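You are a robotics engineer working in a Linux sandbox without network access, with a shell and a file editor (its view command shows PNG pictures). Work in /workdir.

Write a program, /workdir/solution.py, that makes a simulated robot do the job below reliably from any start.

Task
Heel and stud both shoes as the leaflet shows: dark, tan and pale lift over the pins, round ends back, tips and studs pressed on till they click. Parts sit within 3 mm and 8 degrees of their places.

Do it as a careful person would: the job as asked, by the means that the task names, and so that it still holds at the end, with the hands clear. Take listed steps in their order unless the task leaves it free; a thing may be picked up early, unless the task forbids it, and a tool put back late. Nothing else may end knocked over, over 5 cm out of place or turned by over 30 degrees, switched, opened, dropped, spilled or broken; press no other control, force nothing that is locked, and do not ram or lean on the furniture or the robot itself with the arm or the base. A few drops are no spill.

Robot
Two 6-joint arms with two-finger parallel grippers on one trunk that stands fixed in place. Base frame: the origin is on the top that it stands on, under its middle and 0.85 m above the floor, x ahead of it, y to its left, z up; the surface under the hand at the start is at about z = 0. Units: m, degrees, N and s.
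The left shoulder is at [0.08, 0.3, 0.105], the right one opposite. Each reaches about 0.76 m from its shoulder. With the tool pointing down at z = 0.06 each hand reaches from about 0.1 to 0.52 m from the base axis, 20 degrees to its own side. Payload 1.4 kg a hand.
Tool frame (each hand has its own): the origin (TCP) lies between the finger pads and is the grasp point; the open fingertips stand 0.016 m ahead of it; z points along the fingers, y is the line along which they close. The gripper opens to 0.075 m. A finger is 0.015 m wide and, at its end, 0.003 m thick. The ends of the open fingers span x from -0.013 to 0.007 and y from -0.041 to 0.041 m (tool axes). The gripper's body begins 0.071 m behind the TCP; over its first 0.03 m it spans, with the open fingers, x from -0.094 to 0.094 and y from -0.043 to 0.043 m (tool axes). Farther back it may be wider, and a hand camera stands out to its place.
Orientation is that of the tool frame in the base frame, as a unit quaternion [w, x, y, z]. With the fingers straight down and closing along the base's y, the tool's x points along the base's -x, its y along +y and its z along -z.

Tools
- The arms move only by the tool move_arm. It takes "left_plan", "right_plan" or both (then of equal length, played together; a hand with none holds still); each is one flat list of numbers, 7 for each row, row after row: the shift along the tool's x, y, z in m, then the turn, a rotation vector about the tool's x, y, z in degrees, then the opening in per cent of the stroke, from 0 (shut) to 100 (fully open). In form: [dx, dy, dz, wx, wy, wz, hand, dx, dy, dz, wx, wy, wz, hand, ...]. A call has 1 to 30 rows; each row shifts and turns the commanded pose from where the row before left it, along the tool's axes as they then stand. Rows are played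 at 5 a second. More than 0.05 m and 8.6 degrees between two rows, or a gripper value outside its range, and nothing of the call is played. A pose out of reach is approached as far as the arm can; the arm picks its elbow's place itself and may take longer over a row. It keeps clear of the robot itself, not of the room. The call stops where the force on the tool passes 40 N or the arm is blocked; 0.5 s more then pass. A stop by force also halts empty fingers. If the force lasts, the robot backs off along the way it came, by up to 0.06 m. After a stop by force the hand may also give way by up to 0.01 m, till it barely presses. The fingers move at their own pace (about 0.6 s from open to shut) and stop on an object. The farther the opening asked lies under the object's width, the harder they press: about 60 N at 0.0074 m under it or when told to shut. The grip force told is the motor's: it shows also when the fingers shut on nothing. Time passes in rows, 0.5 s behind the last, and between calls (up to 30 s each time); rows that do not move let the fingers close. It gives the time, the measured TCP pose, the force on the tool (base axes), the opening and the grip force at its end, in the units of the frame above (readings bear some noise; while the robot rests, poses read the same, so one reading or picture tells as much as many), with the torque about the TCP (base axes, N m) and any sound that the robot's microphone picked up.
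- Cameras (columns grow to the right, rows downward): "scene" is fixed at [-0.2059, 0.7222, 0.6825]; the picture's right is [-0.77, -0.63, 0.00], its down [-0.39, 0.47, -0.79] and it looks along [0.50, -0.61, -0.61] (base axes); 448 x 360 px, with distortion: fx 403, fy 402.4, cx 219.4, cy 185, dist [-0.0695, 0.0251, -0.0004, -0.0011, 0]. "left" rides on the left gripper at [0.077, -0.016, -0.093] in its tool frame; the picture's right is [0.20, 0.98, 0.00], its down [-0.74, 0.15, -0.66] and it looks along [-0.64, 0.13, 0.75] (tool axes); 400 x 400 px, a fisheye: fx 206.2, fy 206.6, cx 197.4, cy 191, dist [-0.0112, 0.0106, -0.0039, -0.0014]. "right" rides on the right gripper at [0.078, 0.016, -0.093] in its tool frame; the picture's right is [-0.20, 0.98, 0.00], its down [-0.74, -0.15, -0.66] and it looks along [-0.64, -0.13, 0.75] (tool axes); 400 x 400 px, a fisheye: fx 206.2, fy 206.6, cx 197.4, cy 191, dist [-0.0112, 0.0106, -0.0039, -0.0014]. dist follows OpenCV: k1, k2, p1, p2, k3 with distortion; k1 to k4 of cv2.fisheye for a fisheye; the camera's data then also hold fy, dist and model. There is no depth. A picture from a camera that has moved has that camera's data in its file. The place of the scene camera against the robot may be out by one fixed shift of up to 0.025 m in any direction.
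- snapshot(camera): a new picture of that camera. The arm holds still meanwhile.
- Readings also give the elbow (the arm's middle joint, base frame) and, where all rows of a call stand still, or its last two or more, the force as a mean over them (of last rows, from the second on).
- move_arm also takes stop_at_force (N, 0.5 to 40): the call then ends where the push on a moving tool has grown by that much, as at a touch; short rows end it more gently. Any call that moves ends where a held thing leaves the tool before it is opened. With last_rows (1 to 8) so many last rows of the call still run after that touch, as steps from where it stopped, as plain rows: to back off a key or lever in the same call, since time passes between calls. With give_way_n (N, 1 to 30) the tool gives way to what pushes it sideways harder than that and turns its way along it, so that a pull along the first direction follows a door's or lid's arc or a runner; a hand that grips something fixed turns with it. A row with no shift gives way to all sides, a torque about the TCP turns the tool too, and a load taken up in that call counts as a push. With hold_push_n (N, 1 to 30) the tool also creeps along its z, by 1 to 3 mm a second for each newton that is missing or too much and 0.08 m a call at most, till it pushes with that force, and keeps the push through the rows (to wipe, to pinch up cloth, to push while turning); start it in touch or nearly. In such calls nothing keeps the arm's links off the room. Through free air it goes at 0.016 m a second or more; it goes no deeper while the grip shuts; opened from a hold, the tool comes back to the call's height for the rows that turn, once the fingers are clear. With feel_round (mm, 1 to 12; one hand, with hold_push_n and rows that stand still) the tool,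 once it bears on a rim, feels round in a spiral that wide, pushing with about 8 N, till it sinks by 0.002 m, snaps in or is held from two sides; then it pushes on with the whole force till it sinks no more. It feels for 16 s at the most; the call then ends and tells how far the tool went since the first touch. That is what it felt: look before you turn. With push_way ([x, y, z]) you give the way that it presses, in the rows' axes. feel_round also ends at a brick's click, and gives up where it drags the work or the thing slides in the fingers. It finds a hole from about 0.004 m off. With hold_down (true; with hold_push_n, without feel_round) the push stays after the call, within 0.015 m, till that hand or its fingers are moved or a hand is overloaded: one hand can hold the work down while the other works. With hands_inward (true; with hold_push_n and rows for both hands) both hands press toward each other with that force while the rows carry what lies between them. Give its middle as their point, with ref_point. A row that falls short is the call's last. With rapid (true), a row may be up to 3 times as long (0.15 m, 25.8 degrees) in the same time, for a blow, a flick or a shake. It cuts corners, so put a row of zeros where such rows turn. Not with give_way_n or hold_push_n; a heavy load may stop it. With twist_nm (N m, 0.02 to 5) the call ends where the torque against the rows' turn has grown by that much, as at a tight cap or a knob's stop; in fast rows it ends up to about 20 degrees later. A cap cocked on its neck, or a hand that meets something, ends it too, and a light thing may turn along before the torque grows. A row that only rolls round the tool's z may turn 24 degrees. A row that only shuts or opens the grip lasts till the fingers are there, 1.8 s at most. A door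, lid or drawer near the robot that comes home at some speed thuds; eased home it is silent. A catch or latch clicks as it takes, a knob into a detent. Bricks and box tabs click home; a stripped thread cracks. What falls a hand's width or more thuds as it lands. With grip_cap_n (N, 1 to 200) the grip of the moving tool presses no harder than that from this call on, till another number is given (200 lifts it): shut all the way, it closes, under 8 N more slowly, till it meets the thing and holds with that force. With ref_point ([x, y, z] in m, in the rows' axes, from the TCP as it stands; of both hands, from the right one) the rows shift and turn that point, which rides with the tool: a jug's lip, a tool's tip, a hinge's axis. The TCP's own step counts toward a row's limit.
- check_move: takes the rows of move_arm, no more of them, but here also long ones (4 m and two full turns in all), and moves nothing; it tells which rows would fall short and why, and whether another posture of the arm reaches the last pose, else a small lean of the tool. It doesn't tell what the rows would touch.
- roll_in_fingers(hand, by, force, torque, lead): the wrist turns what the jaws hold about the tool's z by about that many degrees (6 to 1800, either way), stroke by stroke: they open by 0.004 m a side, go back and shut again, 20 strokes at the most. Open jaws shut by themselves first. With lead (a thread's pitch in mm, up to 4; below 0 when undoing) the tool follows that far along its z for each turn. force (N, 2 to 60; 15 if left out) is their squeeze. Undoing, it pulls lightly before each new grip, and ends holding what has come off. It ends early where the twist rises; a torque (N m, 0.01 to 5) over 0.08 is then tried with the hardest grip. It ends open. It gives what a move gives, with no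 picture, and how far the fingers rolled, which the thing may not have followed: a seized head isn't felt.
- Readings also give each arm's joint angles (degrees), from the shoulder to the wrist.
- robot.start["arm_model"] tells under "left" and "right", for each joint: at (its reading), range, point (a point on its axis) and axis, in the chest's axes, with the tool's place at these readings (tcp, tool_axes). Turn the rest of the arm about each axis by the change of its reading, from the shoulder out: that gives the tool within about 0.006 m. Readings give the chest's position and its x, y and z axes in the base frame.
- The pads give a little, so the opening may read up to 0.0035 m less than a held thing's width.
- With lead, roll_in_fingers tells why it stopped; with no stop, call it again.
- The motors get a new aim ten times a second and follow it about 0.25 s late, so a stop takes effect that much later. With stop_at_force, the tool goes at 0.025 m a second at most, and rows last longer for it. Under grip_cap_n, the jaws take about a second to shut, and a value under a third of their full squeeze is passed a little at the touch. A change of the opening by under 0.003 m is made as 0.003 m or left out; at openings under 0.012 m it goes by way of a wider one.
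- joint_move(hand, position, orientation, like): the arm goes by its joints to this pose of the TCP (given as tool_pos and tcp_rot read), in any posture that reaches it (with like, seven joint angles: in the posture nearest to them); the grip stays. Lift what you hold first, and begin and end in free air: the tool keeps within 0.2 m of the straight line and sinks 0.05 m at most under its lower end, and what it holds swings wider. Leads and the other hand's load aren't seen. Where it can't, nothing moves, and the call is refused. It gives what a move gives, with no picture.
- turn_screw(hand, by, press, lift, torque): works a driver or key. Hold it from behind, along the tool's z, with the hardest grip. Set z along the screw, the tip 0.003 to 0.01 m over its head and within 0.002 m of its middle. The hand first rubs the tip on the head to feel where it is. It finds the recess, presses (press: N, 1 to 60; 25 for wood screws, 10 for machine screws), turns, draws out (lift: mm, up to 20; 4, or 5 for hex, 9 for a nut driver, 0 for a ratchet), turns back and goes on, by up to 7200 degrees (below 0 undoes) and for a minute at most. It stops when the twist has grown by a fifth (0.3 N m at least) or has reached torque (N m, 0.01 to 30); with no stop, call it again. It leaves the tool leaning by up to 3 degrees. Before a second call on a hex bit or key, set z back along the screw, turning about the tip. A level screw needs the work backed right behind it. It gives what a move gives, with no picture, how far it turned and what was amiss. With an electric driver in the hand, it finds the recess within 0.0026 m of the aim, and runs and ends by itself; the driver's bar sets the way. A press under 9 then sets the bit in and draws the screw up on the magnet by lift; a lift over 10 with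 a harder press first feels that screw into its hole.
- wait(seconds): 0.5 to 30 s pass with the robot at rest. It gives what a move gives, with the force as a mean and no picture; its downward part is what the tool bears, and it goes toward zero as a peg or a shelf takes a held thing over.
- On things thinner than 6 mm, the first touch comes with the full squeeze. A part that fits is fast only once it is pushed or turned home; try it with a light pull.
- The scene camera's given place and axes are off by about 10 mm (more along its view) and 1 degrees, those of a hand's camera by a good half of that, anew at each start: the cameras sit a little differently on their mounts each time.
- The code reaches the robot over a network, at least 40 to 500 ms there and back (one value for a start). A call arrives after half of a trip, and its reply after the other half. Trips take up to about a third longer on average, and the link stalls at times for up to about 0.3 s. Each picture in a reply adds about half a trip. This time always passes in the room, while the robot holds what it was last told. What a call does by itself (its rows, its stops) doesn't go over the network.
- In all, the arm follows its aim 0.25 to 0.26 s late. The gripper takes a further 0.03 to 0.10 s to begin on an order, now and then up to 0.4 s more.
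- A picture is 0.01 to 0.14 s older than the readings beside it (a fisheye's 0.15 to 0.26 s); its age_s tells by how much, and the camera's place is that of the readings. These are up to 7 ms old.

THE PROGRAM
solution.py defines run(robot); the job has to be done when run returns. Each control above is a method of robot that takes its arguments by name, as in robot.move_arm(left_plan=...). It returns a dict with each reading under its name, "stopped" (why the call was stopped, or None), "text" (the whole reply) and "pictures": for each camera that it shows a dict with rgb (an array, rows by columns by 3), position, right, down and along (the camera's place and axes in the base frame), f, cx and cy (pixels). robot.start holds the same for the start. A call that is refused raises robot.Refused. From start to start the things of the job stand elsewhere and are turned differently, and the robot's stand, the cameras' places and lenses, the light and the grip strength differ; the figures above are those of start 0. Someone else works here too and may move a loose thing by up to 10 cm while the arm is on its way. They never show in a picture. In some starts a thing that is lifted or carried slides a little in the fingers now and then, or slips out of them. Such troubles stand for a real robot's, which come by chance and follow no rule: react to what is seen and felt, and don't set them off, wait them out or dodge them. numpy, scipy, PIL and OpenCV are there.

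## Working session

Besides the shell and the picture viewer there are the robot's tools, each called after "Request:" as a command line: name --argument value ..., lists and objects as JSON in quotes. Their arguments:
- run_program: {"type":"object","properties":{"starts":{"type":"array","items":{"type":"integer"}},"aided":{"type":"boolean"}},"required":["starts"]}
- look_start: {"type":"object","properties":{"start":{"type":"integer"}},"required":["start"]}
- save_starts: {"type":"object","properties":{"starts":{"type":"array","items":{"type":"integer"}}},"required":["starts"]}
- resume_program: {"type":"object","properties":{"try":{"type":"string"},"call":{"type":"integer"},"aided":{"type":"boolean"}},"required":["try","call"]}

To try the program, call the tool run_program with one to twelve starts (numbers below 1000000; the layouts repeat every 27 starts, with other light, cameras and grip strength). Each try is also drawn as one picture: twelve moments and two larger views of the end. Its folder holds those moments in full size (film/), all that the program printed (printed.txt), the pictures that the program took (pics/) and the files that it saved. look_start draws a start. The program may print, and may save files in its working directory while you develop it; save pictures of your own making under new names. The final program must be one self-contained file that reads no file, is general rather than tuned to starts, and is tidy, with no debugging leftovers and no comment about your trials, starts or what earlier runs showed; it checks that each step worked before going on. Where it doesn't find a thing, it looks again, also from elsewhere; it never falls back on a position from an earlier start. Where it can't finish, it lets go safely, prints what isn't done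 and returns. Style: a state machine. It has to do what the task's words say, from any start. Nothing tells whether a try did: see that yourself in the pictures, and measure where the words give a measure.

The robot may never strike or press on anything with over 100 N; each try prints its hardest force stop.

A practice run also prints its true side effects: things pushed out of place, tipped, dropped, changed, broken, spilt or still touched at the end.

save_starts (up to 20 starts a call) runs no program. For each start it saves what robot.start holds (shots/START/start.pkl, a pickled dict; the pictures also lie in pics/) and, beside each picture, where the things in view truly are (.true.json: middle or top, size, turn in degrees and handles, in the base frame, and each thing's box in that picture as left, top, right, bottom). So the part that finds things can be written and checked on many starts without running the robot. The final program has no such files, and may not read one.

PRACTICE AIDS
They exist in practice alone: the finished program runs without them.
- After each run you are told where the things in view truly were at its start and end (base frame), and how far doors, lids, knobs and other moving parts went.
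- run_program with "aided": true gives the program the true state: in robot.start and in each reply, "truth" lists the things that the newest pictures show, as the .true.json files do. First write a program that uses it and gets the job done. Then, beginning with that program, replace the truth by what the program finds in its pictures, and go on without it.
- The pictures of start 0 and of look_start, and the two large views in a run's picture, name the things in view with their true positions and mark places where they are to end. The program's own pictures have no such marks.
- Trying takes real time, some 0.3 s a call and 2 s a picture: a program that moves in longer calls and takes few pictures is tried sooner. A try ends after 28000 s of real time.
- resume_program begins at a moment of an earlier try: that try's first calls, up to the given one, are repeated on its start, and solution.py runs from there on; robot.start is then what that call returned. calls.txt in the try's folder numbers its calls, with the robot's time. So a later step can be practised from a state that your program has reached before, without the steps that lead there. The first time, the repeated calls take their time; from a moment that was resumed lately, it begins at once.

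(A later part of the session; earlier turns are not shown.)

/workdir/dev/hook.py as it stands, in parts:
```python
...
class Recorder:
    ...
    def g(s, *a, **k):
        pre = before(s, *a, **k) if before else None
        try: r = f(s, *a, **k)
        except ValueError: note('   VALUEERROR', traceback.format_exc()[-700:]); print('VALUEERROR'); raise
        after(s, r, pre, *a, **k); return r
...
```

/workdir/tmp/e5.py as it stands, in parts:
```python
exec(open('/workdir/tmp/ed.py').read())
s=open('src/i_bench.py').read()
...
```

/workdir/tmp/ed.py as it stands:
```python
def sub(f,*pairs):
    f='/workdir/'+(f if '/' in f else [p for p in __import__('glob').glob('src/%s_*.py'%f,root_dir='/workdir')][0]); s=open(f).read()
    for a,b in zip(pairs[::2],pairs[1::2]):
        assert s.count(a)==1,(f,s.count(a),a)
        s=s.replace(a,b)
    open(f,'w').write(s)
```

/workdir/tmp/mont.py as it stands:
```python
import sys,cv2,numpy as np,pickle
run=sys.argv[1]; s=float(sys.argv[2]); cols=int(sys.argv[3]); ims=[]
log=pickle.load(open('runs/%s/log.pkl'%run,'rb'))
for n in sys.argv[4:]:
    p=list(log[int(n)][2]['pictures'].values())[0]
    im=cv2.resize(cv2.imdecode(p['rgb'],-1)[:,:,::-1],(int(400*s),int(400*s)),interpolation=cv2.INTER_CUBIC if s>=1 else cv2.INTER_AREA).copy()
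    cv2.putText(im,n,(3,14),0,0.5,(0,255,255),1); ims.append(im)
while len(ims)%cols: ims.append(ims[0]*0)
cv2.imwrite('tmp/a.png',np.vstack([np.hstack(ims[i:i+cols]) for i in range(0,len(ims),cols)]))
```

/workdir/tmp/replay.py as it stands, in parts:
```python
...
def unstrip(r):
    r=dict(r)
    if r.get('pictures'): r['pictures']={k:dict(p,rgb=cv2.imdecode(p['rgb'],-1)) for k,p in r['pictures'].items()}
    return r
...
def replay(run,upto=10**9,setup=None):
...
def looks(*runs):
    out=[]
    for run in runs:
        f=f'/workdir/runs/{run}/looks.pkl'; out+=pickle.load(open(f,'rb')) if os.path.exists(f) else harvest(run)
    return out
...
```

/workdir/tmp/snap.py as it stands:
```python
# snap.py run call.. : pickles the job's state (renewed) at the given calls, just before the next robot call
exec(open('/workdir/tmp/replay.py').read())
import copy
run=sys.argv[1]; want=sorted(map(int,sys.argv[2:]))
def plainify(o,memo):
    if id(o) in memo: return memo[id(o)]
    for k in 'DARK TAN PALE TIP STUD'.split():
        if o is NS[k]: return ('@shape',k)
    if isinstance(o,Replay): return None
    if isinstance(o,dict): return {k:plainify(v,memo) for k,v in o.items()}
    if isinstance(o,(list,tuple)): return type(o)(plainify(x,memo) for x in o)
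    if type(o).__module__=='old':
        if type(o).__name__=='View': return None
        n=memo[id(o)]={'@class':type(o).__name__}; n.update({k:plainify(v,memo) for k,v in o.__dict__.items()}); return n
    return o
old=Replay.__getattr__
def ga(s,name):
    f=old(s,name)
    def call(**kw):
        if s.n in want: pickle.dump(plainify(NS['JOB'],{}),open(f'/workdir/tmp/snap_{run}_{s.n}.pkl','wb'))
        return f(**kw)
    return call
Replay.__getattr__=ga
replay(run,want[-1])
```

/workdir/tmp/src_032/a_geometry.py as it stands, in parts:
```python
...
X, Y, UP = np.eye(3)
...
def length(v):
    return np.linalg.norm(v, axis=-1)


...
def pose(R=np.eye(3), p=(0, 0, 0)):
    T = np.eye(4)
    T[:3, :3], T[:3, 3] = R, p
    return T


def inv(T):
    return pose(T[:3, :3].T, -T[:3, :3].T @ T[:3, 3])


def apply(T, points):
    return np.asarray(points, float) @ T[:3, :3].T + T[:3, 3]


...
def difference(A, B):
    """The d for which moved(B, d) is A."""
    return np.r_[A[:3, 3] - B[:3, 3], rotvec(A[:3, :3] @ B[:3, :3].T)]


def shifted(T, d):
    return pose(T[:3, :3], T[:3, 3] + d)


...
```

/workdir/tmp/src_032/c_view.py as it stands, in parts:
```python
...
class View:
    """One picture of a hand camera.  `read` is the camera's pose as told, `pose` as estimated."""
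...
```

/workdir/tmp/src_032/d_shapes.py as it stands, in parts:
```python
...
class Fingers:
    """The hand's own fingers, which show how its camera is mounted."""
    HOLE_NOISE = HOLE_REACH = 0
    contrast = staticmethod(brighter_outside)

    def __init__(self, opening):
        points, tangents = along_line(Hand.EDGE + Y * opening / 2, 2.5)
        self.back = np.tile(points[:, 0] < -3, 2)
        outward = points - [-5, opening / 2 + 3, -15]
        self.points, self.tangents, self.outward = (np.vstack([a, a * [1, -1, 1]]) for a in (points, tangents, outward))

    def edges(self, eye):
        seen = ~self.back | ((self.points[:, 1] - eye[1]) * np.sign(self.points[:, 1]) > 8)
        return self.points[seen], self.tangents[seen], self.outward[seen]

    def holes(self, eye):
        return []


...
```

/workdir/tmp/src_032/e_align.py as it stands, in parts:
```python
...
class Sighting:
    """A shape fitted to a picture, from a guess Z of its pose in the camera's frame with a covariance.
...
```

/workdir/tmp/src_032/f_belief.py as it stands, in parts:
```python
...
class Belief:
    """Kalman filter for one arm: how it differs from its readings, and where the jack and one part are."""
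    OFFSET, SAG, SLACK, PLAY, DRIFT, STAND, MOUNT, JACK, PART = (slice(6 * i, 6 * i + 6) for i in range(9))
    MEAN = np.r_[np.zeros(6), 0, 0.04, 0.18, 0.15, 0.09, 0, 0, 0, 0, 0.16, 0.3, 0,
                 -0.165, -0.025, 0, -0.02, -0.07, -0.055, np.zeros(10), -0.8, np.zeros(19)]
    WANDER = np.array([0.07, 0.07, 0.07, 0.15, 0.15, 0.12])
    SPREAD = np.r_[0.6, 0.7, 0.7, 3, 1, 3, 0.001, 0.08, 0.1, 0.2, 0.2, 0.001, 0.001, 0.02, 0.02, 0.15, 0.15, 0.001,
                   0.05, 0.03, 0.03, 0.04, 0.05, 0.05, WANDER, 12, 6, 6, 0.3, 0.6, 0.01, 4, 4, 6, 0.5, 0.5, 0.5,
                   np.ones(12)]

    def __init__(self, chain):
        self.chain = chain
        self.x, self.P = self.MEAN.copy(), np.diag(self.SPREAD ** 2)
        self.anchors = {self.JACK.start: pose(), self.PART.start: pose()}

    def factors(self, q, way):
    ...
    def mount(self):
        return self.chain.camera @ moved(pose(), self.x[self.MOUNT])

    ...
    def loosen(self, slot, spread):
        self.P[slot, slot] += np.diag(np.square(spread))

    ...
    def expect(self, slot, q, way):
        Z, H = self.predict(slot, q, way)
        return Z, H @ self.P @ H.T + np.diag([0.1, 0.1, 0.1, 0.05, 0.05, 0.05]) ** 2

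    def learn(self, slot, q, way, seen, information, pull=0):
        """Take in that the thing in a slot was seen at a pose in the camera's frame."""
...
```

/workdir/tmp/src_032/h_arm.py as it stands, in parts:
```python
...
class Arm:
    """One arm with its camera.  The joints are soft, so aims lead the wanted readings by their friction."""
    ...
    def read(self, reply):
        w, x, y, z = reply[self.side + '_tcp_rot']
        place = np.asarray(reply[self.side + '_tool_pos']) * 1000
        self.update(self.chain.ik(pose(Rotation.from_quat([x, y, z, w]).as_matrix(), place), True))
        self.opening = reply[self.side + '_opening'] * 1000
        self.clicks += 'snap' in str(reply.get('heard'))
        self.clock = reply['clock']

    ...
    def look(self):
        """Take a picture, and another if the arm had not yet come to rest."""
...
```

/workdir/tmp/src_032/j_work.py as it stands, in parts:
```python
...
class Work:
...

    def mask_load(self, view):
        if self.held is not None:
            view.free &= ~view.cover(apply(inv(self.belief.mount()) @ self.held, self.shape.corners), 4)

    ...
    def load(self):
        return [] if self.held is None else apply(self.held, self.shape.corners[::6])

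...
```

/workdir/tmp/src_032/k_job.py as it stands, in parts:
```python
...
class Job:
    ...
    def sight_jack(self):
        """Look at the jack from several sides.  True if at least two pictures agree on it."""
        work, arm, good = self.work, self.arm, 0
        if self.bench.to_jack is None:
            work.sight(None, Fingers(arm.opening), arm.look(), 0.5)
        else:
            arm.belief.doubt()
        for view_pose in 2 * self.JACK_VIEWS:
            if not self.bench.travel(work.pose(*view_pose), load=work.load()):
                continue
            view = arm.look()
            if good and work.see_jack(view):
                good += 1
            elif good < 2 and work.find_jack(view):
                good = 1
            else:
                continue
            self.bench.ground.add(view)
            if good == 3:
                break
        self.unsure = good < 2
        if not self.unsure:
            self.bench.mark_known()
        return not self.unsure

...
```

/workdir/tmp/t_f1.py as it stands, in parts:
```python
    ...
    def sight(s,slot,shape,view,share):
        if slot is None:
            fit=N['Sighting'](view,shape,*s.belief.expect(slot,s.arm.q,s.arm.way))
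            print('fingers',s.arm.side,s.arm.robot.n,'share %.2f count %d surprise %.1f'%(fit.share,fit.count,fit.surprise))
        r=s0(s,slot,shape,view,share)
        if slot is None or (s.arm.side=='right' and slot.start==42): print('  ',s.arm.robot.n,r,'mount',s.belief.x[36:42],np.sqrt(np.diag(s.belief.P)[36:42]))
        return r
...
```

```bash
cd /workdir && cat > tmp/t_f2.py <<'EOF'
exec(open('/workdir/tmp/replay.py').read())
np.set_printoptions(precision=1,suppress=True,linewidth=200)
class R: pass
def fit(run,side):
    log=pickle.load(open('runs/'+run+'/log.pkl','rb')); r=R(); r.start=unstrip(log[0][2]); arm=Arm(r,side)
    v=View(r.start['pictures'][side]); b=arm.belief
    f=Sighting(v,Fingers(arm.opening),*b.expect(None,arm.q,arm.way))
    if f.count: b.learn(None,arm.q,arm.way,f.Z,f.information,f.pull)
    return f,b,v,arm
out=[]
for run in sorted(os.path.basename(os.path.dirname(f)) for f in glob.glob('runs/*/looks.pkl')):
    L=looks(run)
    for side in ('left','right'):
        S=[r for r in L if r['side']==side]
        if len(S)<40: continue
        f,b,v,arm=fit(run,side)
        end=difference(inv(arm.chain.camera)@S[-1]['mount'],pose())
        print(run,side[0],'%.2f %d s%.1f'%(f.share,f.count,f.surprise),b.x[36:42],'end',end,'diff',b.x[36:39]-end[:3]); out.append(np.r_[b.x[36:42],end])
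out=np.array(out); print(np.sqrt(np.diag(b.P))[36:42]); print(out.mean(0),out.std(0)); d=out[:,:6]-out[:,6:]; print(d.mean(0),d.std(0))
EOF
time python3 tmp/t_f2.py
```

```text
021_start0 r 0.93 90 s1.1 [ 0.7  1.5 -2.8  0.3 -0.   0.3] end [ 0.2  1.3 -3.6 -0.   0.4  0.1] diff [0.5 0.1 0.8]
021_start1 r 0.92 92 s2.4 [-6.4  5.9 -5.6  0.  -0.1  0.2] end [-6.5  4.8 -6.5 -0.6  0.1  0.2] diff [0.1 1.1 0.8]
021_start2 l 0.82 78 s1.9 [ 3.5  1.6  7.6  0.2  0.3 -0.3] end [ 4.4  2.1  7.2 -0.4 -0.1 -0.1] diff [-0.9 -0.6  0.4]
021_start24 l 0.88 87 s2.4 [-6.5  3.8 -1.2  0.4  0.6  0.1] end [-4.6  2.7 -2.  -0.2  0.2  0.4] diff [-1.9  1.1  0.8]
021_start3 r 0.88 82 s1.3 [ 3.1 -2.6 -0.4  0.1 -0.3 -0.3] end [-0.3 -5.5 -5.1 -0.6  0.1 -0.5] diff [3.4 2.9 4.7]
021_start4 l 0.77 74 s1.8 [ 1.1  0.5 -5.2  0.7  0.2  0.3] end [ 0.7 -0.5 -7.   0.   0.2  0.1] diff [0.4 1.  1.7]
021_start6 r 0.88 88 s1.7 [ 1.2  4.5 -5.  -0.2 -0.1  0.4] end [ 0.8  6.8 -8.4 -0.9  0.2  0.1] diff [ 0.4 -2.3  3.5]
022_start4 l 0.77 74 s1.8 [ 1.1  0.5 -5.2  0.7  0.2  0.3] end [ 0.3  1.8 -7.1 -0.   0.3  0.2] diff [ 0.9 -1.3  1.8]
022_start4 r 0.51 50 s2.2 [ 7.1  4.2 -2.3  0.1 -0.1  0.3] end [ 1.6  2.1 14.7  0.  -0.2 -0.2] diff [  5.5   2.1 -17. ]
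022_start6 r 0.88 88 s1.7 [ 1.2  4.5 -5.  -0.2 -0.1  0.4] end [ 0.3  4.5 -6.2 -0.7  0.2  0.2] diff [ 0.9 -0.   1.3]
023_start10 l 0.91 86 s1.7 [-5.   1.   4.1  0.2  0.3 -0.3] end [-3.8 -1.4  4.2 -0.2 -0.2 -0.1] diff [-1.3  2.4 -0. ]
023_start10 r 0.91 86 s1.9 [ 1.8  2.2  8.4  0.4 -0.3  0.1] end [ 0.9  1.7  8.1  0.   0.1 -0.1] diff [0.9 0.4 0.3]
023_start11 l 0.83 78 s1.0 [ 2.7 -0.8 -1.   0.4  0.   0. ] end [ 2.3 -0.4 -2.4 -0.2  0.  -0.2] diff [ 0.3 -0.5  1.4]
023_start11 r 0.94 92 s2.4 [ 0.9  1.1 -8.7  0.1 -0.2  0.9] end [-0.8  0.2 -8.  -0.2  0.4  0.4] diff [ 1.7  0.9 -0.7]
023_start12 l 0.42 40 s4.3 [-5.   0.2  2.  -0.3  0.7  1.9] end [-5.4 -1.3 11.6  0.5  0.1  0.4] diff [ 0.5  1.5 -9.6]
023_start12 r 0.47 45 s1.9 [-2.1  0.5  5.5 -0.7 -0.2  0.3] end [ 1.4  0.1 15.4 -0.7 -0.1  0. ] diff [ -3.5   0.5 -10. ]
023_start14 l 0.86 80 s1.7 [-1.4 -0.4  5.8  0.4  0.4 -0.3] end [-0.3  0.3  6.3 -0.1  0.1  0.2] diff [-1.1 -0.7 -0.5]
023_start14 r 0.89 83 s2.2 [ 2.8  0.5 12.  -0.1 -0.3 -0.1] end [ 2.5 -0.  11.1 -0.8  0.1 -0.1] diff [0.3 0.5 0.9]
023_start2 l 0.82 78 s1.9 [ 3.5  1.6  7.6  0.2  0.3 -0.3] end [ 4.7  0.3  8.1 -0.3 -0.1 -0.2] diff [-1.2  1.2 -0.6]
023_start2 r 0.87 81 s2.5 [1.4 0.9 9.3 0.6 0.2 0.7] end [ 0.5 -0.4  9.6  0.   0.6  0.3] diff [ 0.8  1.3 -0.3]
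023_start7 l 0.79 77 s2.1 [ 5.1 -1.1 -8.8  0.1  0.3  0.1] end [ 5.  -1.  -9.1 -0.5  0.3 -0. ] diff [ 0.1 -0.1  0.4]
023_start7 r 0.95 92 s1.5 [ 1.2  2.8  2.5 -0.  -0.6 -0.3] end [ 1.4  1.3  1.8 -0.7 -0.4 -0.3] diff [-0.1  1.5  0.7]
023_start8 l 0.79 79 s2.5 [-3.4  7.3 -5.2  0.6  0.1  0.1] end [-2.9  7.3 -5.7 -0.1  0.   0.1] diff [-0.5  0.   0.4]
023_start8 r 0.92 83 s2.9 [ 6.5 -2.4  8.2  0.2 -0.   0.9] end [ 4.7 -3.2  7.8 -0.3  0.7  0.3] diff [1.8 0.9 0.4]
023_start9 l 0.83 83 s2.7 [-3.5  6.2 -4.1  0.1  0.9  0.3] end [-0.5 -0.5 -3.5 -0.1  0.2  0.2] diff [-3.   6.7 -0.6]
024_start13 l 0.73 69 s1.2 [-2.6 -1.7 -4.7  0.2  0.2  0. ] end [-2.4 -2.6 -4.6 -0.6  0.2  0.1] diff [-0.3  0.9 -0.1]
024_start13 r 0.91 89 s1.5 [-3.7  3.   1.  -0.  -0.4  0.3] end [-4.   2.1  0.5 -0.7 -0.   0. ] diff [0.3 0.9 0.5]
024_start15 l 0.83 74 s2.0 [ 2.9 -2.4  8.1  0.4  0.4  0.1] end [ 2.7 -2.3  7.1 -0.3  0.5  0.2] diff [ 0.2 -0.2  1. ]
024_start15 r 0.91 82 s1.9 [ 0.4 -4.7 -3.6  0.5  0.   0.4] end [ 0.1 -3.9 -4.9  0.   0.2  0.2] diff [ 0.4 -0.8  1.3]
024_start16 l 0.78 69 s1.8 [-0.6 -2.9  9.6  0.2 -0.   0.2] end [-0.8 -3.   8.9 -0.5  0.2  0. ] diff [0.2 0.2 0.7]
024_start16 r 0.89 88 s2.6 [ 7.1  5.3  2.4  0.  -0.4  0.5] end [ 5.4  4.9  2.3 -0.3  0.3  0. ] diff [1.8 0.5 0.1]
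024_start17 l 0.79 73 s1.3 [-2.4 -2.   1.6  0.5  0.1 -0.1] end [-2.2 -2.6  0.9 -0.1 -0.1 -0.1] diff [-0.2  0.6  0.7]
024_start18 l 0.89 85 s2.7 [-1.6  2.1 10.6  0.2  0.2 -0.9] end [-0.2  2.1 10.5 -0.3 -0.4 -0.2] diff [-1.4  0.   0.1]
024_start19 l 0.89 82 s1.6 [ 2.6 -2.6  2.5  0.1  0.4 -0.4] end [ 3.8 -2.5  2.  -0.4  0.1 -0.2] diff [-1.1 -0.1  0.5]
024_start19 r 0.79 75 s1.3 [-0.9 -1.6 -3.5  0.1 -0.5  0.1] end [-0.9 -2.1 -4.7 -0.4 -0.5 -0.3] diff [0.  0.5 1.3]
024_start27 l 0.89 88 s1.6 [-0.   4.4  0.1 -0.3  0.5 -0.1] end [ 1.   4.6  0.3 -0.5  0.  -0. ] diff [-1.  -0.2 -0.2]
024_start27 r 0.92 87 s1.5 [-0.8 -0.  -0.4  0.6 -0.3 -0.3] end [-0.6 -0.8 -0.7  0.1 -0.2 -0.2] diff [-0.2  0.8  0.3]
024_start28 l 0.77 76 s2.0 [-2.7  2.8 -9.4 -0.1  0.4  0.1] end [ -1.8   2.8 -10.5  -0.6   0.1   0.1] diff [-0.9  0.1  1.1]
024_start28 r 0.94 91 s2.9 [ -2.2  -0.8 -10.6   0.3  -0.2   1.1] end [ -3.9  -1.3 -11.7  -0.4   0.5   0.4] diff [1.7 0.5 1.1]
024_start29 l 0.86 85 s2.6 [-2.9  4.4 -3.   0.5  0.9  0.1] end [-1.1  4.1 -3.4 -0.1  0.5  0.5] diff [-1.9  0.3  0.4]
024_start29 r 0.89 86 s1.1 [ 3.6  1.8  1.2 -0.  -0.1  0.1] end [ 2.9  1.1  0.2 -0.6  0.2 -0.2] diff [0.7 0.7 1. ]
024_start30 l 0.80 73 s1.5 [ 0.4 -2.5 -0.5  0.5 -0.3 -0.3] end [ 0.2 -1.  -2.6 -0.2 -0.4 -0.4] diff [ 0.1 -1.5  2.2]
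024_start32 l 0.90 86 s1.6 [ 1.2  1.9  4.  -0.1  0.1 -0.6] end [ 2.3  1.3  3.4 -0.7 -0.2 -0.3] diff [-1.   0.6  0.6]
024_start32 r 0.94 90 s1.9 [ 1.6  1.7 -2.9  0.7 -0.2  0.4] end [ 0.6  1.3 -3.5  0.3  0.2  0.1] diff [1.  0.3 0.5]
024_start36 l 0.54 51 s2.8 [ 5.   0.5 -1.2 -0.3  0.9  0.8] end [  1.7   3.5 -29.5  -0.3   0.3   0.2] diff [ 3.3 -3.  28.4]
027_start18 l 0.89 85 s2.7 [-1.6  2.1 10.6  0.2  0.2 -0.9] end [-0.   2.3 10.3 -0.3 -0.5 -0.3] diff [-1.6 -0.2  0.4]
027_start23 l 0.88 87 s2.2 [ -2.7   0.9 -11.5  -0.2   0.3  -0.2] end [ -1.3   0.7 -11.5  -0.6  -0.2   0.1] diff [-1.4  0.2  0. ]
027_start23 r 0.93 93 s2.5 [ 6.1  3.2 -7.6 -0.4 -0.5  0. ] end [ 4.4  2.  -8.4 -1.   0.1  0. ] diff [1.7 1.2 0.8]
028_start4 l 0.77 74 s1.8 [ 1.1  0.5 -5.2  0.7  0.2  0.3] end [ 0.4  0.8 -6.6 -0.   0.4  0.2] diff [ 0.7 -0.2  1.4]
028_start4 r 0.51 50 s2.2 [ 7.1  4.2 -2.3  0.1 -0.1  0.3] end [ 2.1  2.  16.  -0.2 -0.1 -0.1] diff [  5.    2.1 -18.3]
030_start10 l 0.91 86 s1.7 [-5.   1.   4.1  0.2  0.3 -0.3] end [-4.  -0.3  3.9 -0.2 -0.2 -0.1] diff [-1.1  1.3  0.2]
030_start10 r 0.91 86 s1.9 [ 1.8  2.2  8.4  0.4 -0.3  0.1] end [ 1.5  2.5  7.7 -0.   0.  -0.2] diff [ 0.3 -0.3  0.7]
030_start55 l 0.72 68 s2.0 [-5.3  0.5  1.8  0.7 -0.2  0.1] end [-6.2  2.5 -0.7  0.1 -0.1  0.1] diff [ 0.9 -2.   2.5]
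030_start55 r 0.93 91 s1.2 [-0.4  2.3 -0.7  0.2 -0.3  0.4] end [-1.3  1.6 -1.8 -0.5  0.2  0.1] diff [0.9 0.6 1.2]
030_start57 l 0.56 55 s2.4 [ 0.7  7.  -2.8  0.8 -0.  -0.1] end [ -2.2   2.8 -11.2  -0.6   0.3   0.3] diff [2.9 4.2 8.4]
030_start57 r 0.59 50 s3.4 [-4.4 -4.9  9.   0.5 -0.5 -1.1] end [  0.1  -3.3 -16.   -0.1   0.2  -0.5] diff [-4.4 -1.5 25. ]
030_start59 l 0.81 75 s2.7 [ 5.7 -4.2 -7.4  0.2  0.7  0.4] end [ 5.7 -3.7 -8.2 -0.3  0.7  0.3] diff [ 0.1 -0.5  0.8]
030_start59 r 0.92 88 s1.9 [ 1.3  0.5 -2.7  0.7 -0.2  0.6] end [ 0.3  0.4 -2.9  0.2  0.3  0.1] diff [1.  0.1 0.3]
030_start67 l 0.55 54 s2.4 [-3.2  4.4 -0.5  0.3  0.2 -0.9] end [ 1.3  3.4 10.9  0.   0.  -0.2] diff [ -4.5   1.  -11.4]
030_start67 r 0.92 83 s2.5 [-0.2 -5.1 -5.3  0.5 -0.7  0.4] end [-2.  -5.8 -4.9 -0.1 -0.2 -0.3] diff [ 1.8  0.7 -0.4]
[0.8 0.4 0.4 0.2 0.3 0.2]
[ 0.3  1.1  0.   0.2  0.1  0.1  0.1  0.6 -0.5 -0.3  0.1  0. ] [3.5 2.9 5.9 0.3 0.4 0.5 2.8 2.7 8.5 0.3 0.3 0.2]
[ 0.2  0.5  0.6  0.5 -0.   0.1] [1.8 1.4 6.5 0.3 0.4 0.4]
real	0m14.454s
user	0m7.971s
sys	0m2.592s
```

```bash
cd /workdir && cat > tmp/t_f3.py <<'EOF'
exec(open('/workdir/tmp/replay.py').read())
np.set_printoptions(precision=1,suppress=True,linewidth=200)
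class R: pass
if not os.path.exists('tmp/starts.pkl'):
    S={}
    for f in sorted(glob.glob('runs/0[23]*/log.pkl')):
        st=int(f.split('start')[1].split('/')[0])
        if st in S: continue
        try:
            e=pickle.load(open(f,'rb'))[0]
            if isinstance(e,tuple) and 'left' in e[2]['pictures'] and e[2]['clock']<1: S[st]=e[2]
        except Exception as ex: print(f,ex)
    pickle.dump(S,open('tmp/starts.pkl','wb'))
S=pickle.load(open('tmp/starts.pkl','rb'))
ends={}
for run in sorted(os.path.basename(os.path.dirname(f)) for f in glob.glob('runs/*/looks.pkl')):
    L=looks(run)
    for side in ('left','right'):
        X=[r for r in L if r['side']==side]
        if len(X)>=40: ends[int(run.split('start')[1]),side]=X[-1]['mount']
pickle.dump(ends,open('tmp/ends.pkl','wb'))
res=[];D={'left':[],'right':[]}
for st,s in sorted(S.items()):
    for side in ('left','right'):
        r=R(); r.start=unstrip(s); arm=Arm(r,side); v=View(r.start['pictures'][side]); b=arm.belief
        b.loosen(Belief.MOUNT,[0,0,6,0,0,0])
        Z,C=b.expect(None,arm.q,arm.way)
        fits=[Sighting(v,Fingers(arm.opening),shifted(Z,d*UP),C) for d in range(-24,25,8)]
        f=max(fits,key=lambda f:f.share); b.learn(None,arm.q,arm.way,f.Z,f.information,f.pull)
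        res.append(np.r_[f.share,b.x[36:42]]); t=''
        if (st,side) in ends:
            d=np.r_[apply(ends[st,side]@inv(b.mount()),np.array([2,0,14.]))-[2,0,14],difference(ends[st,side],b.mount())[3:]]; D[side].append(d); t=d
        if f.share<.74 or abs(b.x[38])>13 or len(t) and length(t[:3])>2.5: print(st,side[0],'%.2f'%f.share,[int(100*g.share) for g in fits],b.x[36:42],t)
res=np.array(res); print(len(res),res.mean(0),res.std(0))
np.set_printoptions(precision=2)
for k,d in D.items(): d=np.array(d); print(k,len(d),np.median(d,0),1.48*np.median(abs(d-np.median(d,0)),0))
EOF
time python3 tmp/t_f3.py
```

```text
Traceback (most recent call last):
  File "/workdir/tmp/t_f3.py", line 25, in <module>
    r=R(); r.start=unstrip(s); arm=Arm(r,side); v=View(r.start['pictures'][side]); b=arm.belief
                                   ~~~^^^^^^^^
  File "/workdir/src/h_arm.py", line 31, in __init__
    told = (inv(self.chain.fk(self.q)) @ View(robot.start['pictures'][side]).read)[:3, 3]
                ~~~~~~~~~~~~~^^^^^^^^
  File "/workdir/src/b_chain.py", line 35, in fk
    return self.links(q)[0]
           ~~~~~~~~~~^^^
  File "/workdir/src/b_chain.py", line 29, in links
    R = pitched @ rot(-s * (q[4] - 90) * X) @ rot(-s * q[5] * UP)
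                      ~~~~~~~~~~~~~~~~~^~~
TypeError: can't multiply sequence by non-int of type 'numpy.float64'

real	0m8.761s
user	0m6.494s
sys	0m1.578s
```

```bash
cd /workdir && sed -i 's/X=\[r for r in L/Xs=[r for r in L/; s/len(X)>=40/len(Xs)>=40/; s/=X\[-1\]/=Xs[-1]/' tmp/t_f3.py && time python3 tmp/t_f3.py
```

```text
3 r 0.88 [45, 49, 88, 88, 88, 88, 66] [ 3.1 -2.6 -0.4  0.1 -0.3 -0.3] [ 4.3 -1.7 -2.7  0.  -0.7 -0.5]
4 r 0.90 [89, 90, 89, 50, 49, 64, 63] [ 2.1  2.9 15.1  0.4 -0.4 -0.1] [-1.   0.3  0.5 -0.  -0.6 -0.2]
9 l 0.83 [50, 83, 83, 83, 83, 83, 54] [-3.5  6.2 -4.1  0.1  0.9  0.3] [ 4.5  0.3  4.7  0.6 -0.3  0.4]
12 r 0.90 [89, 90, 90, 90, 90, 53, 66] [ 1.7  0.4 15.5 -0.1 -0.3  0.2] [-0.8 -0.1 -0.6  0.1 -0.6 -0.3]
13 l 0.74 [47, 51, 53, 72, 73, 72, 55] [-2.6 -1.7 -4.7  0.2  0.2  0. ] [-0.8  0.4 -0.4 -0.2 -0.7  0.1]
17 r 0.86 [85, 85, 85, 85, 50, 60, 60] [-2.4  1.9 15.9  0.6 -0.4  0.2] 
30 l 0.80 [50, 56, 80, 80, 80, 79, 50] [ 0.4 -2.5 -0.5  0.5 -0.3 -0.3] [-1.2 -0.3 -3.6  0.  -0.8  0. ]
36 l 0.79 [35, 50, 51, 54, 79, 79, 79] [  1.    3.7 -21.5   0.2   0.4  -0.1] [ 4.3 -0.6 -6.7 -0.1 -0.5  0.3]
55 l 0.73 [47, 52, 71, 72, 72, 53, 63] [-5.4  0.5  1.8  0.7 -0.2  0.1] [-1.1 -0.4 -4.1 -0.2 -0.6 -0. ]
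57 r 0.92 [30, 54, 60, 48, 91, 91, 90] [  1.6  -2.9 -13.1   0.4  -0.5   0.4] [ 1.   0.3 -2.8  0.1 -0.5 -1.1]
70 r 0.89 [89, 89, 89, 48, 48, 64, 63] [ 1.2  1.7 17.3  0.4 -0.3  0.1] 
91 r 0.87 [86, 86, 86, 86, 47, 64, 65] [ 2.6 -0.6 13.1  0.2 -0.5 -0.2] 
93 l 0.79 [41, 49, 49, 51, 52, 79, 78] [ -1.9   0.6 -24.4  -0.1   0.6  -0.1] 
115 r 0.91 [49, 90, 90, 49, 45, 44, 45] [ 2.  -4.5 14.1  0.2  0.2  0.2] 
118 [0.9 0.7 1.  0.1 0.3 0.  0.2] [0.1 3.8 3.2 7.6 0.3 0.4 0.4]
left 27 [-0.6   0.23 -1.11 -0.03 -0.57  0.22] [0.39 0.39 0.85 0.13 0.09 0.32]
right 25 [-0.18 -0.   -0.74 -0.01 -0.57 -0.42] [0.37 0.43 0.81 0.1  0.14 0.27]
real	0m14.382s
user	0m13.827s
sys	0m0.623s
```

```bash
cd /workdir && cat > tmp/e1.py <<'EOF'
exec(open('tmp/ed.py').read())
sub('j','''    def mask_load(self, view):''','''    def see_fingers(self, view):
        """Learn from the fingers in a picture how the camera sits on its mount."""
        arm, view.free = self.arm, view.open
        Z, covariance = self.belief.expect(None, arm.q, arm.way)
        fits = [Sighting(view, Fingers(arm.opening), shifted(Z, depth * UP), covariance) for depth in range(-24, 25, 8)]
        fit = max(fits, key=lambda fit: fit.share)
        if fit.share > 0.68:
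            self.belief.learn(None, arm.q, arm.way, fit.Z, np.linalg.inv(fit.covariance + Fingers.NOISE))

    def mask_load(self, view):''')
sub('k','work.sight(None, Fingers(arm.opening), arm.look(), 0.5)','work.see_fingers(arm.look())')
sub('d','''    HOLE_NOISE = HOLE_REACH = 0
''','''    HOLE_NOISE = HOLE_REACH = 0
    NOISE = np.diag([0.6, 0.6, 0.6, 0.6, 0.6, 0.6]) ** 2
''')
sub('f','0.01, 4, 4, 6, 0.5','0.01, 4, 4, 8, 0.5')
EOF
python3 tmp/e1.py; sed -i 's/NOISE = np.diag(\[0.6, 0.6, 0.6, 0.6, 0.6, 0.6\]) \*\* 2/NOISE = 0.6 ** 2 * np.eye(6)/' src/d_shapes.py; python3 tmp/mont.py 032_start115 1.2 3 628 633 641 653 657 661; grep -n "stock #6[56]" runs/032_start115/verbose.txt
```

```text
531:   stock #657 st(334,-133|180)x3 st(449,-214|42)x3? st(268,-342|90)x1 st(269,-246|42)x3 st(93,-207|90)x3? st(256,-338|90)x2 st(257,-287|90)x2 st(272,-282|90)x3 st(181,-166|42)x3 st(457,-195|0)x2? st(366,-196|0)x1 st(392,-194|180)x3 st(309,-68|0)x1? st(394,-170|42)x3 st(285,161|42)x1? st(476,109|42)x1?^ st(476,171|90)x1?^
533:   stock #661 st(334,-133|180)x3 st(449,-214|42)x3? st(268,-342|90)x1 st(269,-246|42)x3 st(93,-207|90)x3? st(256,-338|90)x2 st(257,-287|90)x2 st(272,-282|90)x3 st(181,-166|42)x3 st(457,-195|0)x2? st(366,-196|0)x1 st(392,-194|180)x3 st(309,-68|0)x1? st(394,-170|42)x3 st(285,161|42)x1? st(476,109|42)x1?^ st(476,171|90)x1?^ st(290,-83|0)x1?
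537:   stock #666 st(326,-140|180)x3 st(449,-214|42)x3? st(262,-241|42)x3 st(93,-207|90)x3? st(256,-338|90)x1 st(257,-287|90)x1 st(272,-282|90)x3 st(181,-166|42)x3 st(457,-195|0)x2? st(366,-196|0)x1 st(392,-194|180)x3 st(309,-68|0)x1? st(394,-170|42)x3 st(285,161|42)x1? st(476,109|42)x1?^ st(476,171|90)x1?^ st(290,-83|0)x1?
```

```bash
cd /workdir && cat src/g_find.py; sed -n '/^class Part/,/^class Ground/p' src/i_bench.py
```

```text
# ---------------------------------------------------------------------------- finding things in a picture

def in_camera(view, T, spread):
    """A pose in the room and its spread there, as a pose and a covariance in the camera's frame."""
    turn = np.kron(np.eye(2), view.pose[:3, :3])
    return inv(view.pose) @ T, turn.T @ np.diag(np.square(spread)) @ turn


def placings(view, shape, poses, shifts, width):
    """The poses, each shifted to where the shape's edges show best, the best first."""
    scored = []
    for T in poses:
        points, _, normals = marks(view, shape, inv(view.pose) @ T)
        if len(points) >= 8:
            few = slice(None, None, len(points) // 50 + 1)
            px = view.project(points[few] + (shifts @ view.pose[:3, :3])[:, None])
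            score = edge_score(view, shape, px, normals[few], width)
            scored.append((score.max(), shifted(T, shifts[score.argmax()])))
    return [T for _, T in sorted(scored, key=lambda pair: -pair[0])]


def square(half, pace):
    ticks = np.arange(-half, half + 1, pace)
    return level_grid(ticks, ticks, 0).reshape(-1, 3)


def heel_kinds(view, T):
    """The kinds of lift or tip that the top face of a part at T looks like."""
    face = np.vstack([f * TIP.rim for f in (0.85, 0.7)] + [np.outer(np.arange(-15, 16, 3), Y)]) + 5 * UP
    colours, seen = view.at(apply(T, face))
    if seen.mean() < 0.5:
        return []
    red, green, blue = typical = np.median(colours[seen], 0)
    if np.percentile(length(colours[seen] - typical), 85) > 0.12 * length(typical) + 0.13 * view.light:
        return []
    if red > 1.39 * green and red * np.sqrt(green / view.light) > 1.5 * blue:
        return [TAN]
    if green > 0.54 * view.light:
        return [PALE] * int(red > 1.25 * blue)
    return [DARK] * int(red > 1.09 * green) + [TIP] * int(0.85 * green < red < 1.3 * green)


def bores_show(view, shape, T):
    for bore in shape.bores:
        middle = bore.mean(0)
        inside, seen = view.at(apply(T, np.vstack([middle, middle + 1.7 * CIRCLE])))
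        around = view.at(apply(T, middle + 8 * CIRCLE))[0]
        if seen.all() and inside.sum(1).min() > 0.87 * np.percentile(around.sum(1), 15):
            return False
    return True


class TopView:
    """What lies around a camera as seen from above, at the height of the parts, one cell to the mm."""

    def __init__(self, view, level):
        self.view, self.level = view, level
        eye, ticks = view.pose[:3, 3], np.arange(-270, 271)
        self.points = level_grid(eye[0] + ticks, eye[1] + ticks, level)
        self.colour, self.seen = view.at(self.points)
        self.seen &= unit(eye - self.points)[..., 2] > 0.45

    def heels(self):
        """Shapes and poses of the lifts and tips, from their pairs of holes or as dark patches."""
        view, grey = self.view, self.colour.mean(2)
        hollow = 1 - grey / np.maximum(morph(grey, cv2.MORPH_CLOSE, 13), 1)
        holes = peaks(hollow * (depth_in(self.seen) > 7), 0.17, 8)
        guesses = [((holes[a] + holes[b]) / 2, bearing(holes[a] - holes[b]) + np.array([0, 180]))
                   for a, b in sorted(cKDTree(holes).query_pairs(26.5)) if length(holes[a] - holes[b]) > 19.5]
        for shade in (self.colour[..., 2], tint(self.colour), 1.7 * tint(self.colour)):
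            dark = depth_in(morph(self.seen & (shade < 0.5 * view.light), cv2.MORPH_CLOSE, 9))
            guesses += [(cell, np.arange(0, 360, 15)) for cell in peaks(dark, 16, 30) if dark[tuple(cell)] < 40
                        and all(length(cell - other) > 5 or len(yaws) == 2 for other, yaws in guesses)]
        found = []
        for cell, yaws in guesses:
            centre = self.points[0, 0] + [*cell, -5]
            if all(length(centre - T[:3, 3]) > 25 for _, T in found):
                fits = [fit for shape in heel_kinds(view, pose(0.8 * np.eye(3), centre + UP))
                        for fit in self.heel_fits(shape, centre, yaws)]
                if fits:
                    fit = max(fits, key=lambda fit: fit.count * (2 - 1 / fit.share))
                    found.append((fit.shape, view.pose @ fit.Z))
        return found

    def heel_fits(self, shape, centre, yaws):
        """Yield the believable fits of a shape near a centre."""
        view, tried = self.view, []
        for T in placings(view, shape, [pose(rot(UP * yaw), centre) for yaw in yaws], square(6, 2), 1.5):
            if all(angle(T[:3, 0], other) > 50 for other in tried):
                tried.append(T[:3, 0])
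                fit = Sighting(view, shape, *in_camera(view, T, [4, 4, 6, 5, 5, 7]))
                T = view.pose @ fit.Z
                if (fit.share > 0.75 and fit.count > 28 and -20 < T[2, 3] - self.level < 12
                        and shape in heel_kinds(view, T) and bores_show(view, shape, T)):
                    yield fit

    def studs(self):
        """Outlines of the black patches that have a stud's size and stand out from the ground."""
        light = self.view.light
        neutral = self.colour[..., 1] - self.colour[..., 0] < 0.06 * light
        black = np.clip((0.55 - tint(self.colour) / light) / 0.15, 0, 1) * neutral * self.seen
        black = morph(black.astype(np.float32), cv2.MORPH_CLOSE, 7)
        found = []
        for cell in peaks(cv2.GaussianBlur(black, (0, 0), 3.5) - cv2.GaussianBlur(black, (0, 0), 10), 0.27, 12):
            point = self.points[tuple(cell)]
            colours, seen = self.view.at(point + 18 * CIRCLE)
            if seen.sum() >= 9 and (seen & (tint(colours) > 0.7 * light)).sum() >= 5:
                outline = Outline(self.view, self.view.pose, point)
                if outline.round and all(length(outline.centre - other.centre) > 10 for other in found):
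                    found.append(outline)
        return found


class Outline:
    """A stud's silhouette in one picture, and how well it suits each way that the stem may point.

    The picture is laid, in mm, on a plane that faces the camera and goes through the guessed centre.
    """
    RISE = np.linspace(-1, 1, 900)
    AXES = compass(137.508 * np.arange(900)) * np.sqrt(1 - RISE ** 2)[:, None] + np.outer(RISE, UP)
    SPOKES = compass(np.arange(0, 360, 10))[:, :2]
    FACE = level_grid(np.arange(-9, 10), np.arange(-9, 10), 0).reshape(-1, 3)[:, :2]

    def __init__(self, view, camera, centre, reach=3):
        self.view, self.camera = view, camera
        self.face(centre)
        shifts = square(reach, 1)[:, :2]
        rings = [np.nan_to_num(np.clip(self.shade(shifts[:, None] + r * self.SPOKES), 0.35, 0.7), nan=0.5).mean(1)
                 for r in (3, 6, 13)]
        self.face(centre + shifts[(2 * rings[2] - rings[1] - rings[0] - 0.002 * length(shifts)).argmax()] @ self.plane)
        rim = self.rim()
        self.agreed = 0
        if len(rim) >= 10:
            self.fit(rim)
        self.round = self.agreed >= 19 and self.agreed > 0.68 * len(rim)

    def face(self, centre):
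        self.centre, self.eye = centre, self.camera[:3, 3]
        self.toward = unit(self.eye - centre)
        across = unit(np.cross(self.camera[:3, 1], self.toward))
        self.plane = np.array([across, np.cross(self.toward, across)])

    def shade(self, places):
        """Tint at places of the plane as a share of the light; not a number where the view is blocked."""
        px = self.view.project(apply(inv(self.camera), self.centre + places @ self.plane))
        return np.where(self.view.within(px), tint(self.view.sample(px)) / self.view.light, np.nan)

    def rim(self):
        """The points on the spokes at which black gives way to something brighter."""
        radii = np.arange(0.5, 15, 0.25)
        shade = self.shade(self.SPOKES[:, None] * radii[:, None])
        inner, radii = shade[:, 5:-6], radii[8:-3]
        step = np.nan_to_num((shade[:, 11:] - inner) * (shade[:, :-11] < 0.55))
        peak = (step >= np.roll(step, 1, 1)) & (step >= np.roll(step, -1, 1))
        worth = np.minimum(step / np.fmax(inner, 0.02), 1) * (radii + 12) * peak
        i, k = np.arange(len(step)), np.clip(worth.argmax(1), 1, len(radii) - 2)
        a, b, c = step[i, k - 1], step[i, k], step[i, k + 1]
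        found = (b > 0.06) & (a > 0) & (c > 0) & peak[i, k]
        return (self.SPOKES * (radii[k] + 0.125 * (a - c) / np.minimum(a - 2 * b + c, -1e-6))[:, None])[found]

    def fit(self, rim):
        """For each axis, fit the head's silhouette to the rim, and see whether a stem shines where it should."""
        lean = self.AXES @ self.plane.T
        along = np.abs(lean @ self.SPOKES.T)
        support = 8.4 * np.sqrt(np.maximum(1 - along ** 2, 0)) + 3.9 * along + 0.35

        def beyond(points):
            return (points - state[:, None, :2]) @ self.SPOKES.T - support[:, None]

        state = np.zeros((len(self.AXES), 3))
        for scale in (2.0, 1.0, 0.5, 0.4):
            excess = beyond(rim)
            J = np.dstack([self.SPOKES[excess.argmax(2)], np.ones(excess.shape[:2])])
            error = excess.max(2) - state[:, 2:]
            weighted = (J / (1 + (error[..., None] / scale) ** 2)).transpose(0, 2, 1)
            prior = np.diag([0.01, 0.01, 2])
            pull = weighted @ error[..., None] - prior @ state[..., None]
            state += np.linalg.solve(weighted @ J + prior, pull)[..., 0]
        error = beyond(rim).max(2) - state[:, 2:]
        self.strays, self.swell = (np.abs(error) > 0.5).sum(1), state[:, 2]
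        self.agreed = len(rim) - self.strays.min()
        self.centres = self.centre + state[:, :2] @ self.plane
        shade = self.shade(self.FACE)
        inside = (beyond(self.FACE).max(2) < -1.3) & np.isfinite(shade)
        bright = np.nan_to_num(np.clip((shade - np.nanpercentile(shade, 35) - 0.17) / 0.15, 0, 1))
        places = self.FACE - state[:, None, :2]
        height = np.clip((places @ lean[..., None])[..., 0] / (length(lean)[:, None] ** 2 + 1e-6), 4.5, 11.5)
        stem = np.clip(3.3 - length(places - height[..., None] * lean[:, None]), 0, 1)
        stem *= (self.AXES @ self.toward > 0)[:, None]
        self.cost = (np.log1p(np.minimum((error / 0.35) ** 2, 8)).sum(1) + (self.swell / 0.4) ** 2
                     + (inside * (0.6 * bright * (1 - stem) + 0.2 * stem * (1 - bright))).sum(1))

    @classmethod
    def weights(cls, cost):
        """Weights of the axes around the best one."""
        near = cls.AXES @ cls.AXES[cost.argmin()] > np.cos(28 * RAD)
        weights = np.exp((cost.min() - cost) / 2) * near
        return weights / weights.sum()

    def information(self, weights, by_size):
        """The centre that this picture gives for weighted axes, with the inverse of its covariance."""
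        centre = weights @ self.centres
        distance, along = length(self.eye - centre), np.outer(self.toward, self.toward)
        noise = 0.25 + (36 - self.agreed) / 50 + (weights @ self.strays / 12) ** 2
        centre = centre + self.toward * distance * (weights @ self.swell) / 9.5
        return centre, (np.eye(3) - along) / noise ** 2 + by_size * along / (distance ** 2 / 2000) ** 2


def stud_pose(centre, stem):
    """The pose of a stud whose stem points this way."""
    swing = np.cross(-UP, stem)
    return pose(rot(unit(swing + 1e-9 * X) * angle(-UP, stem)), centre)
class Part:
    """A loose part and what is known about it.

    It is `plain` once its form has shown clearly, and `low` once it is known not to be a knob on some tall thing.
    """

    def __init__(self, shape, T):
        self.shape, self.T = shape, T
        self.seen, self.plain, self.low, self.sightline = 1, True, True, None
        self.failures, self.bad_grips = 0, []
        self.outline, self.evidence, self.ceiling = None, 0, np.inf

    @property
    def middle(self):
        return apply(self.T, self.shape.middle)

    @property
    def on_shoe(self):
        return self.T[2, 3] > 80

    def confirm(self, other, eye):
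        """Take in that a later picture, from this eye, shows the same part."""
        self.seen, self.plain = min(self.seen + 1, 3), self.plain or other.plain
        if not self.low:
            below, above = length(np.cross(self.sightline - eye, unit(other.middle - eye)))
            self.low = other.low or above > below + 8

    def overlaps(self, other):
        return length((self.middle - other.middle)[:2]) < self.shape.radius

    def distance(self, points):
        if self.shape is STUD:
            return length(points - self.middle) - 11
        return box_distance(apply(inv(self.T), points), self.shape.low - 5 * UP, self.shape.high + 5 * UP)


class Ground:
```

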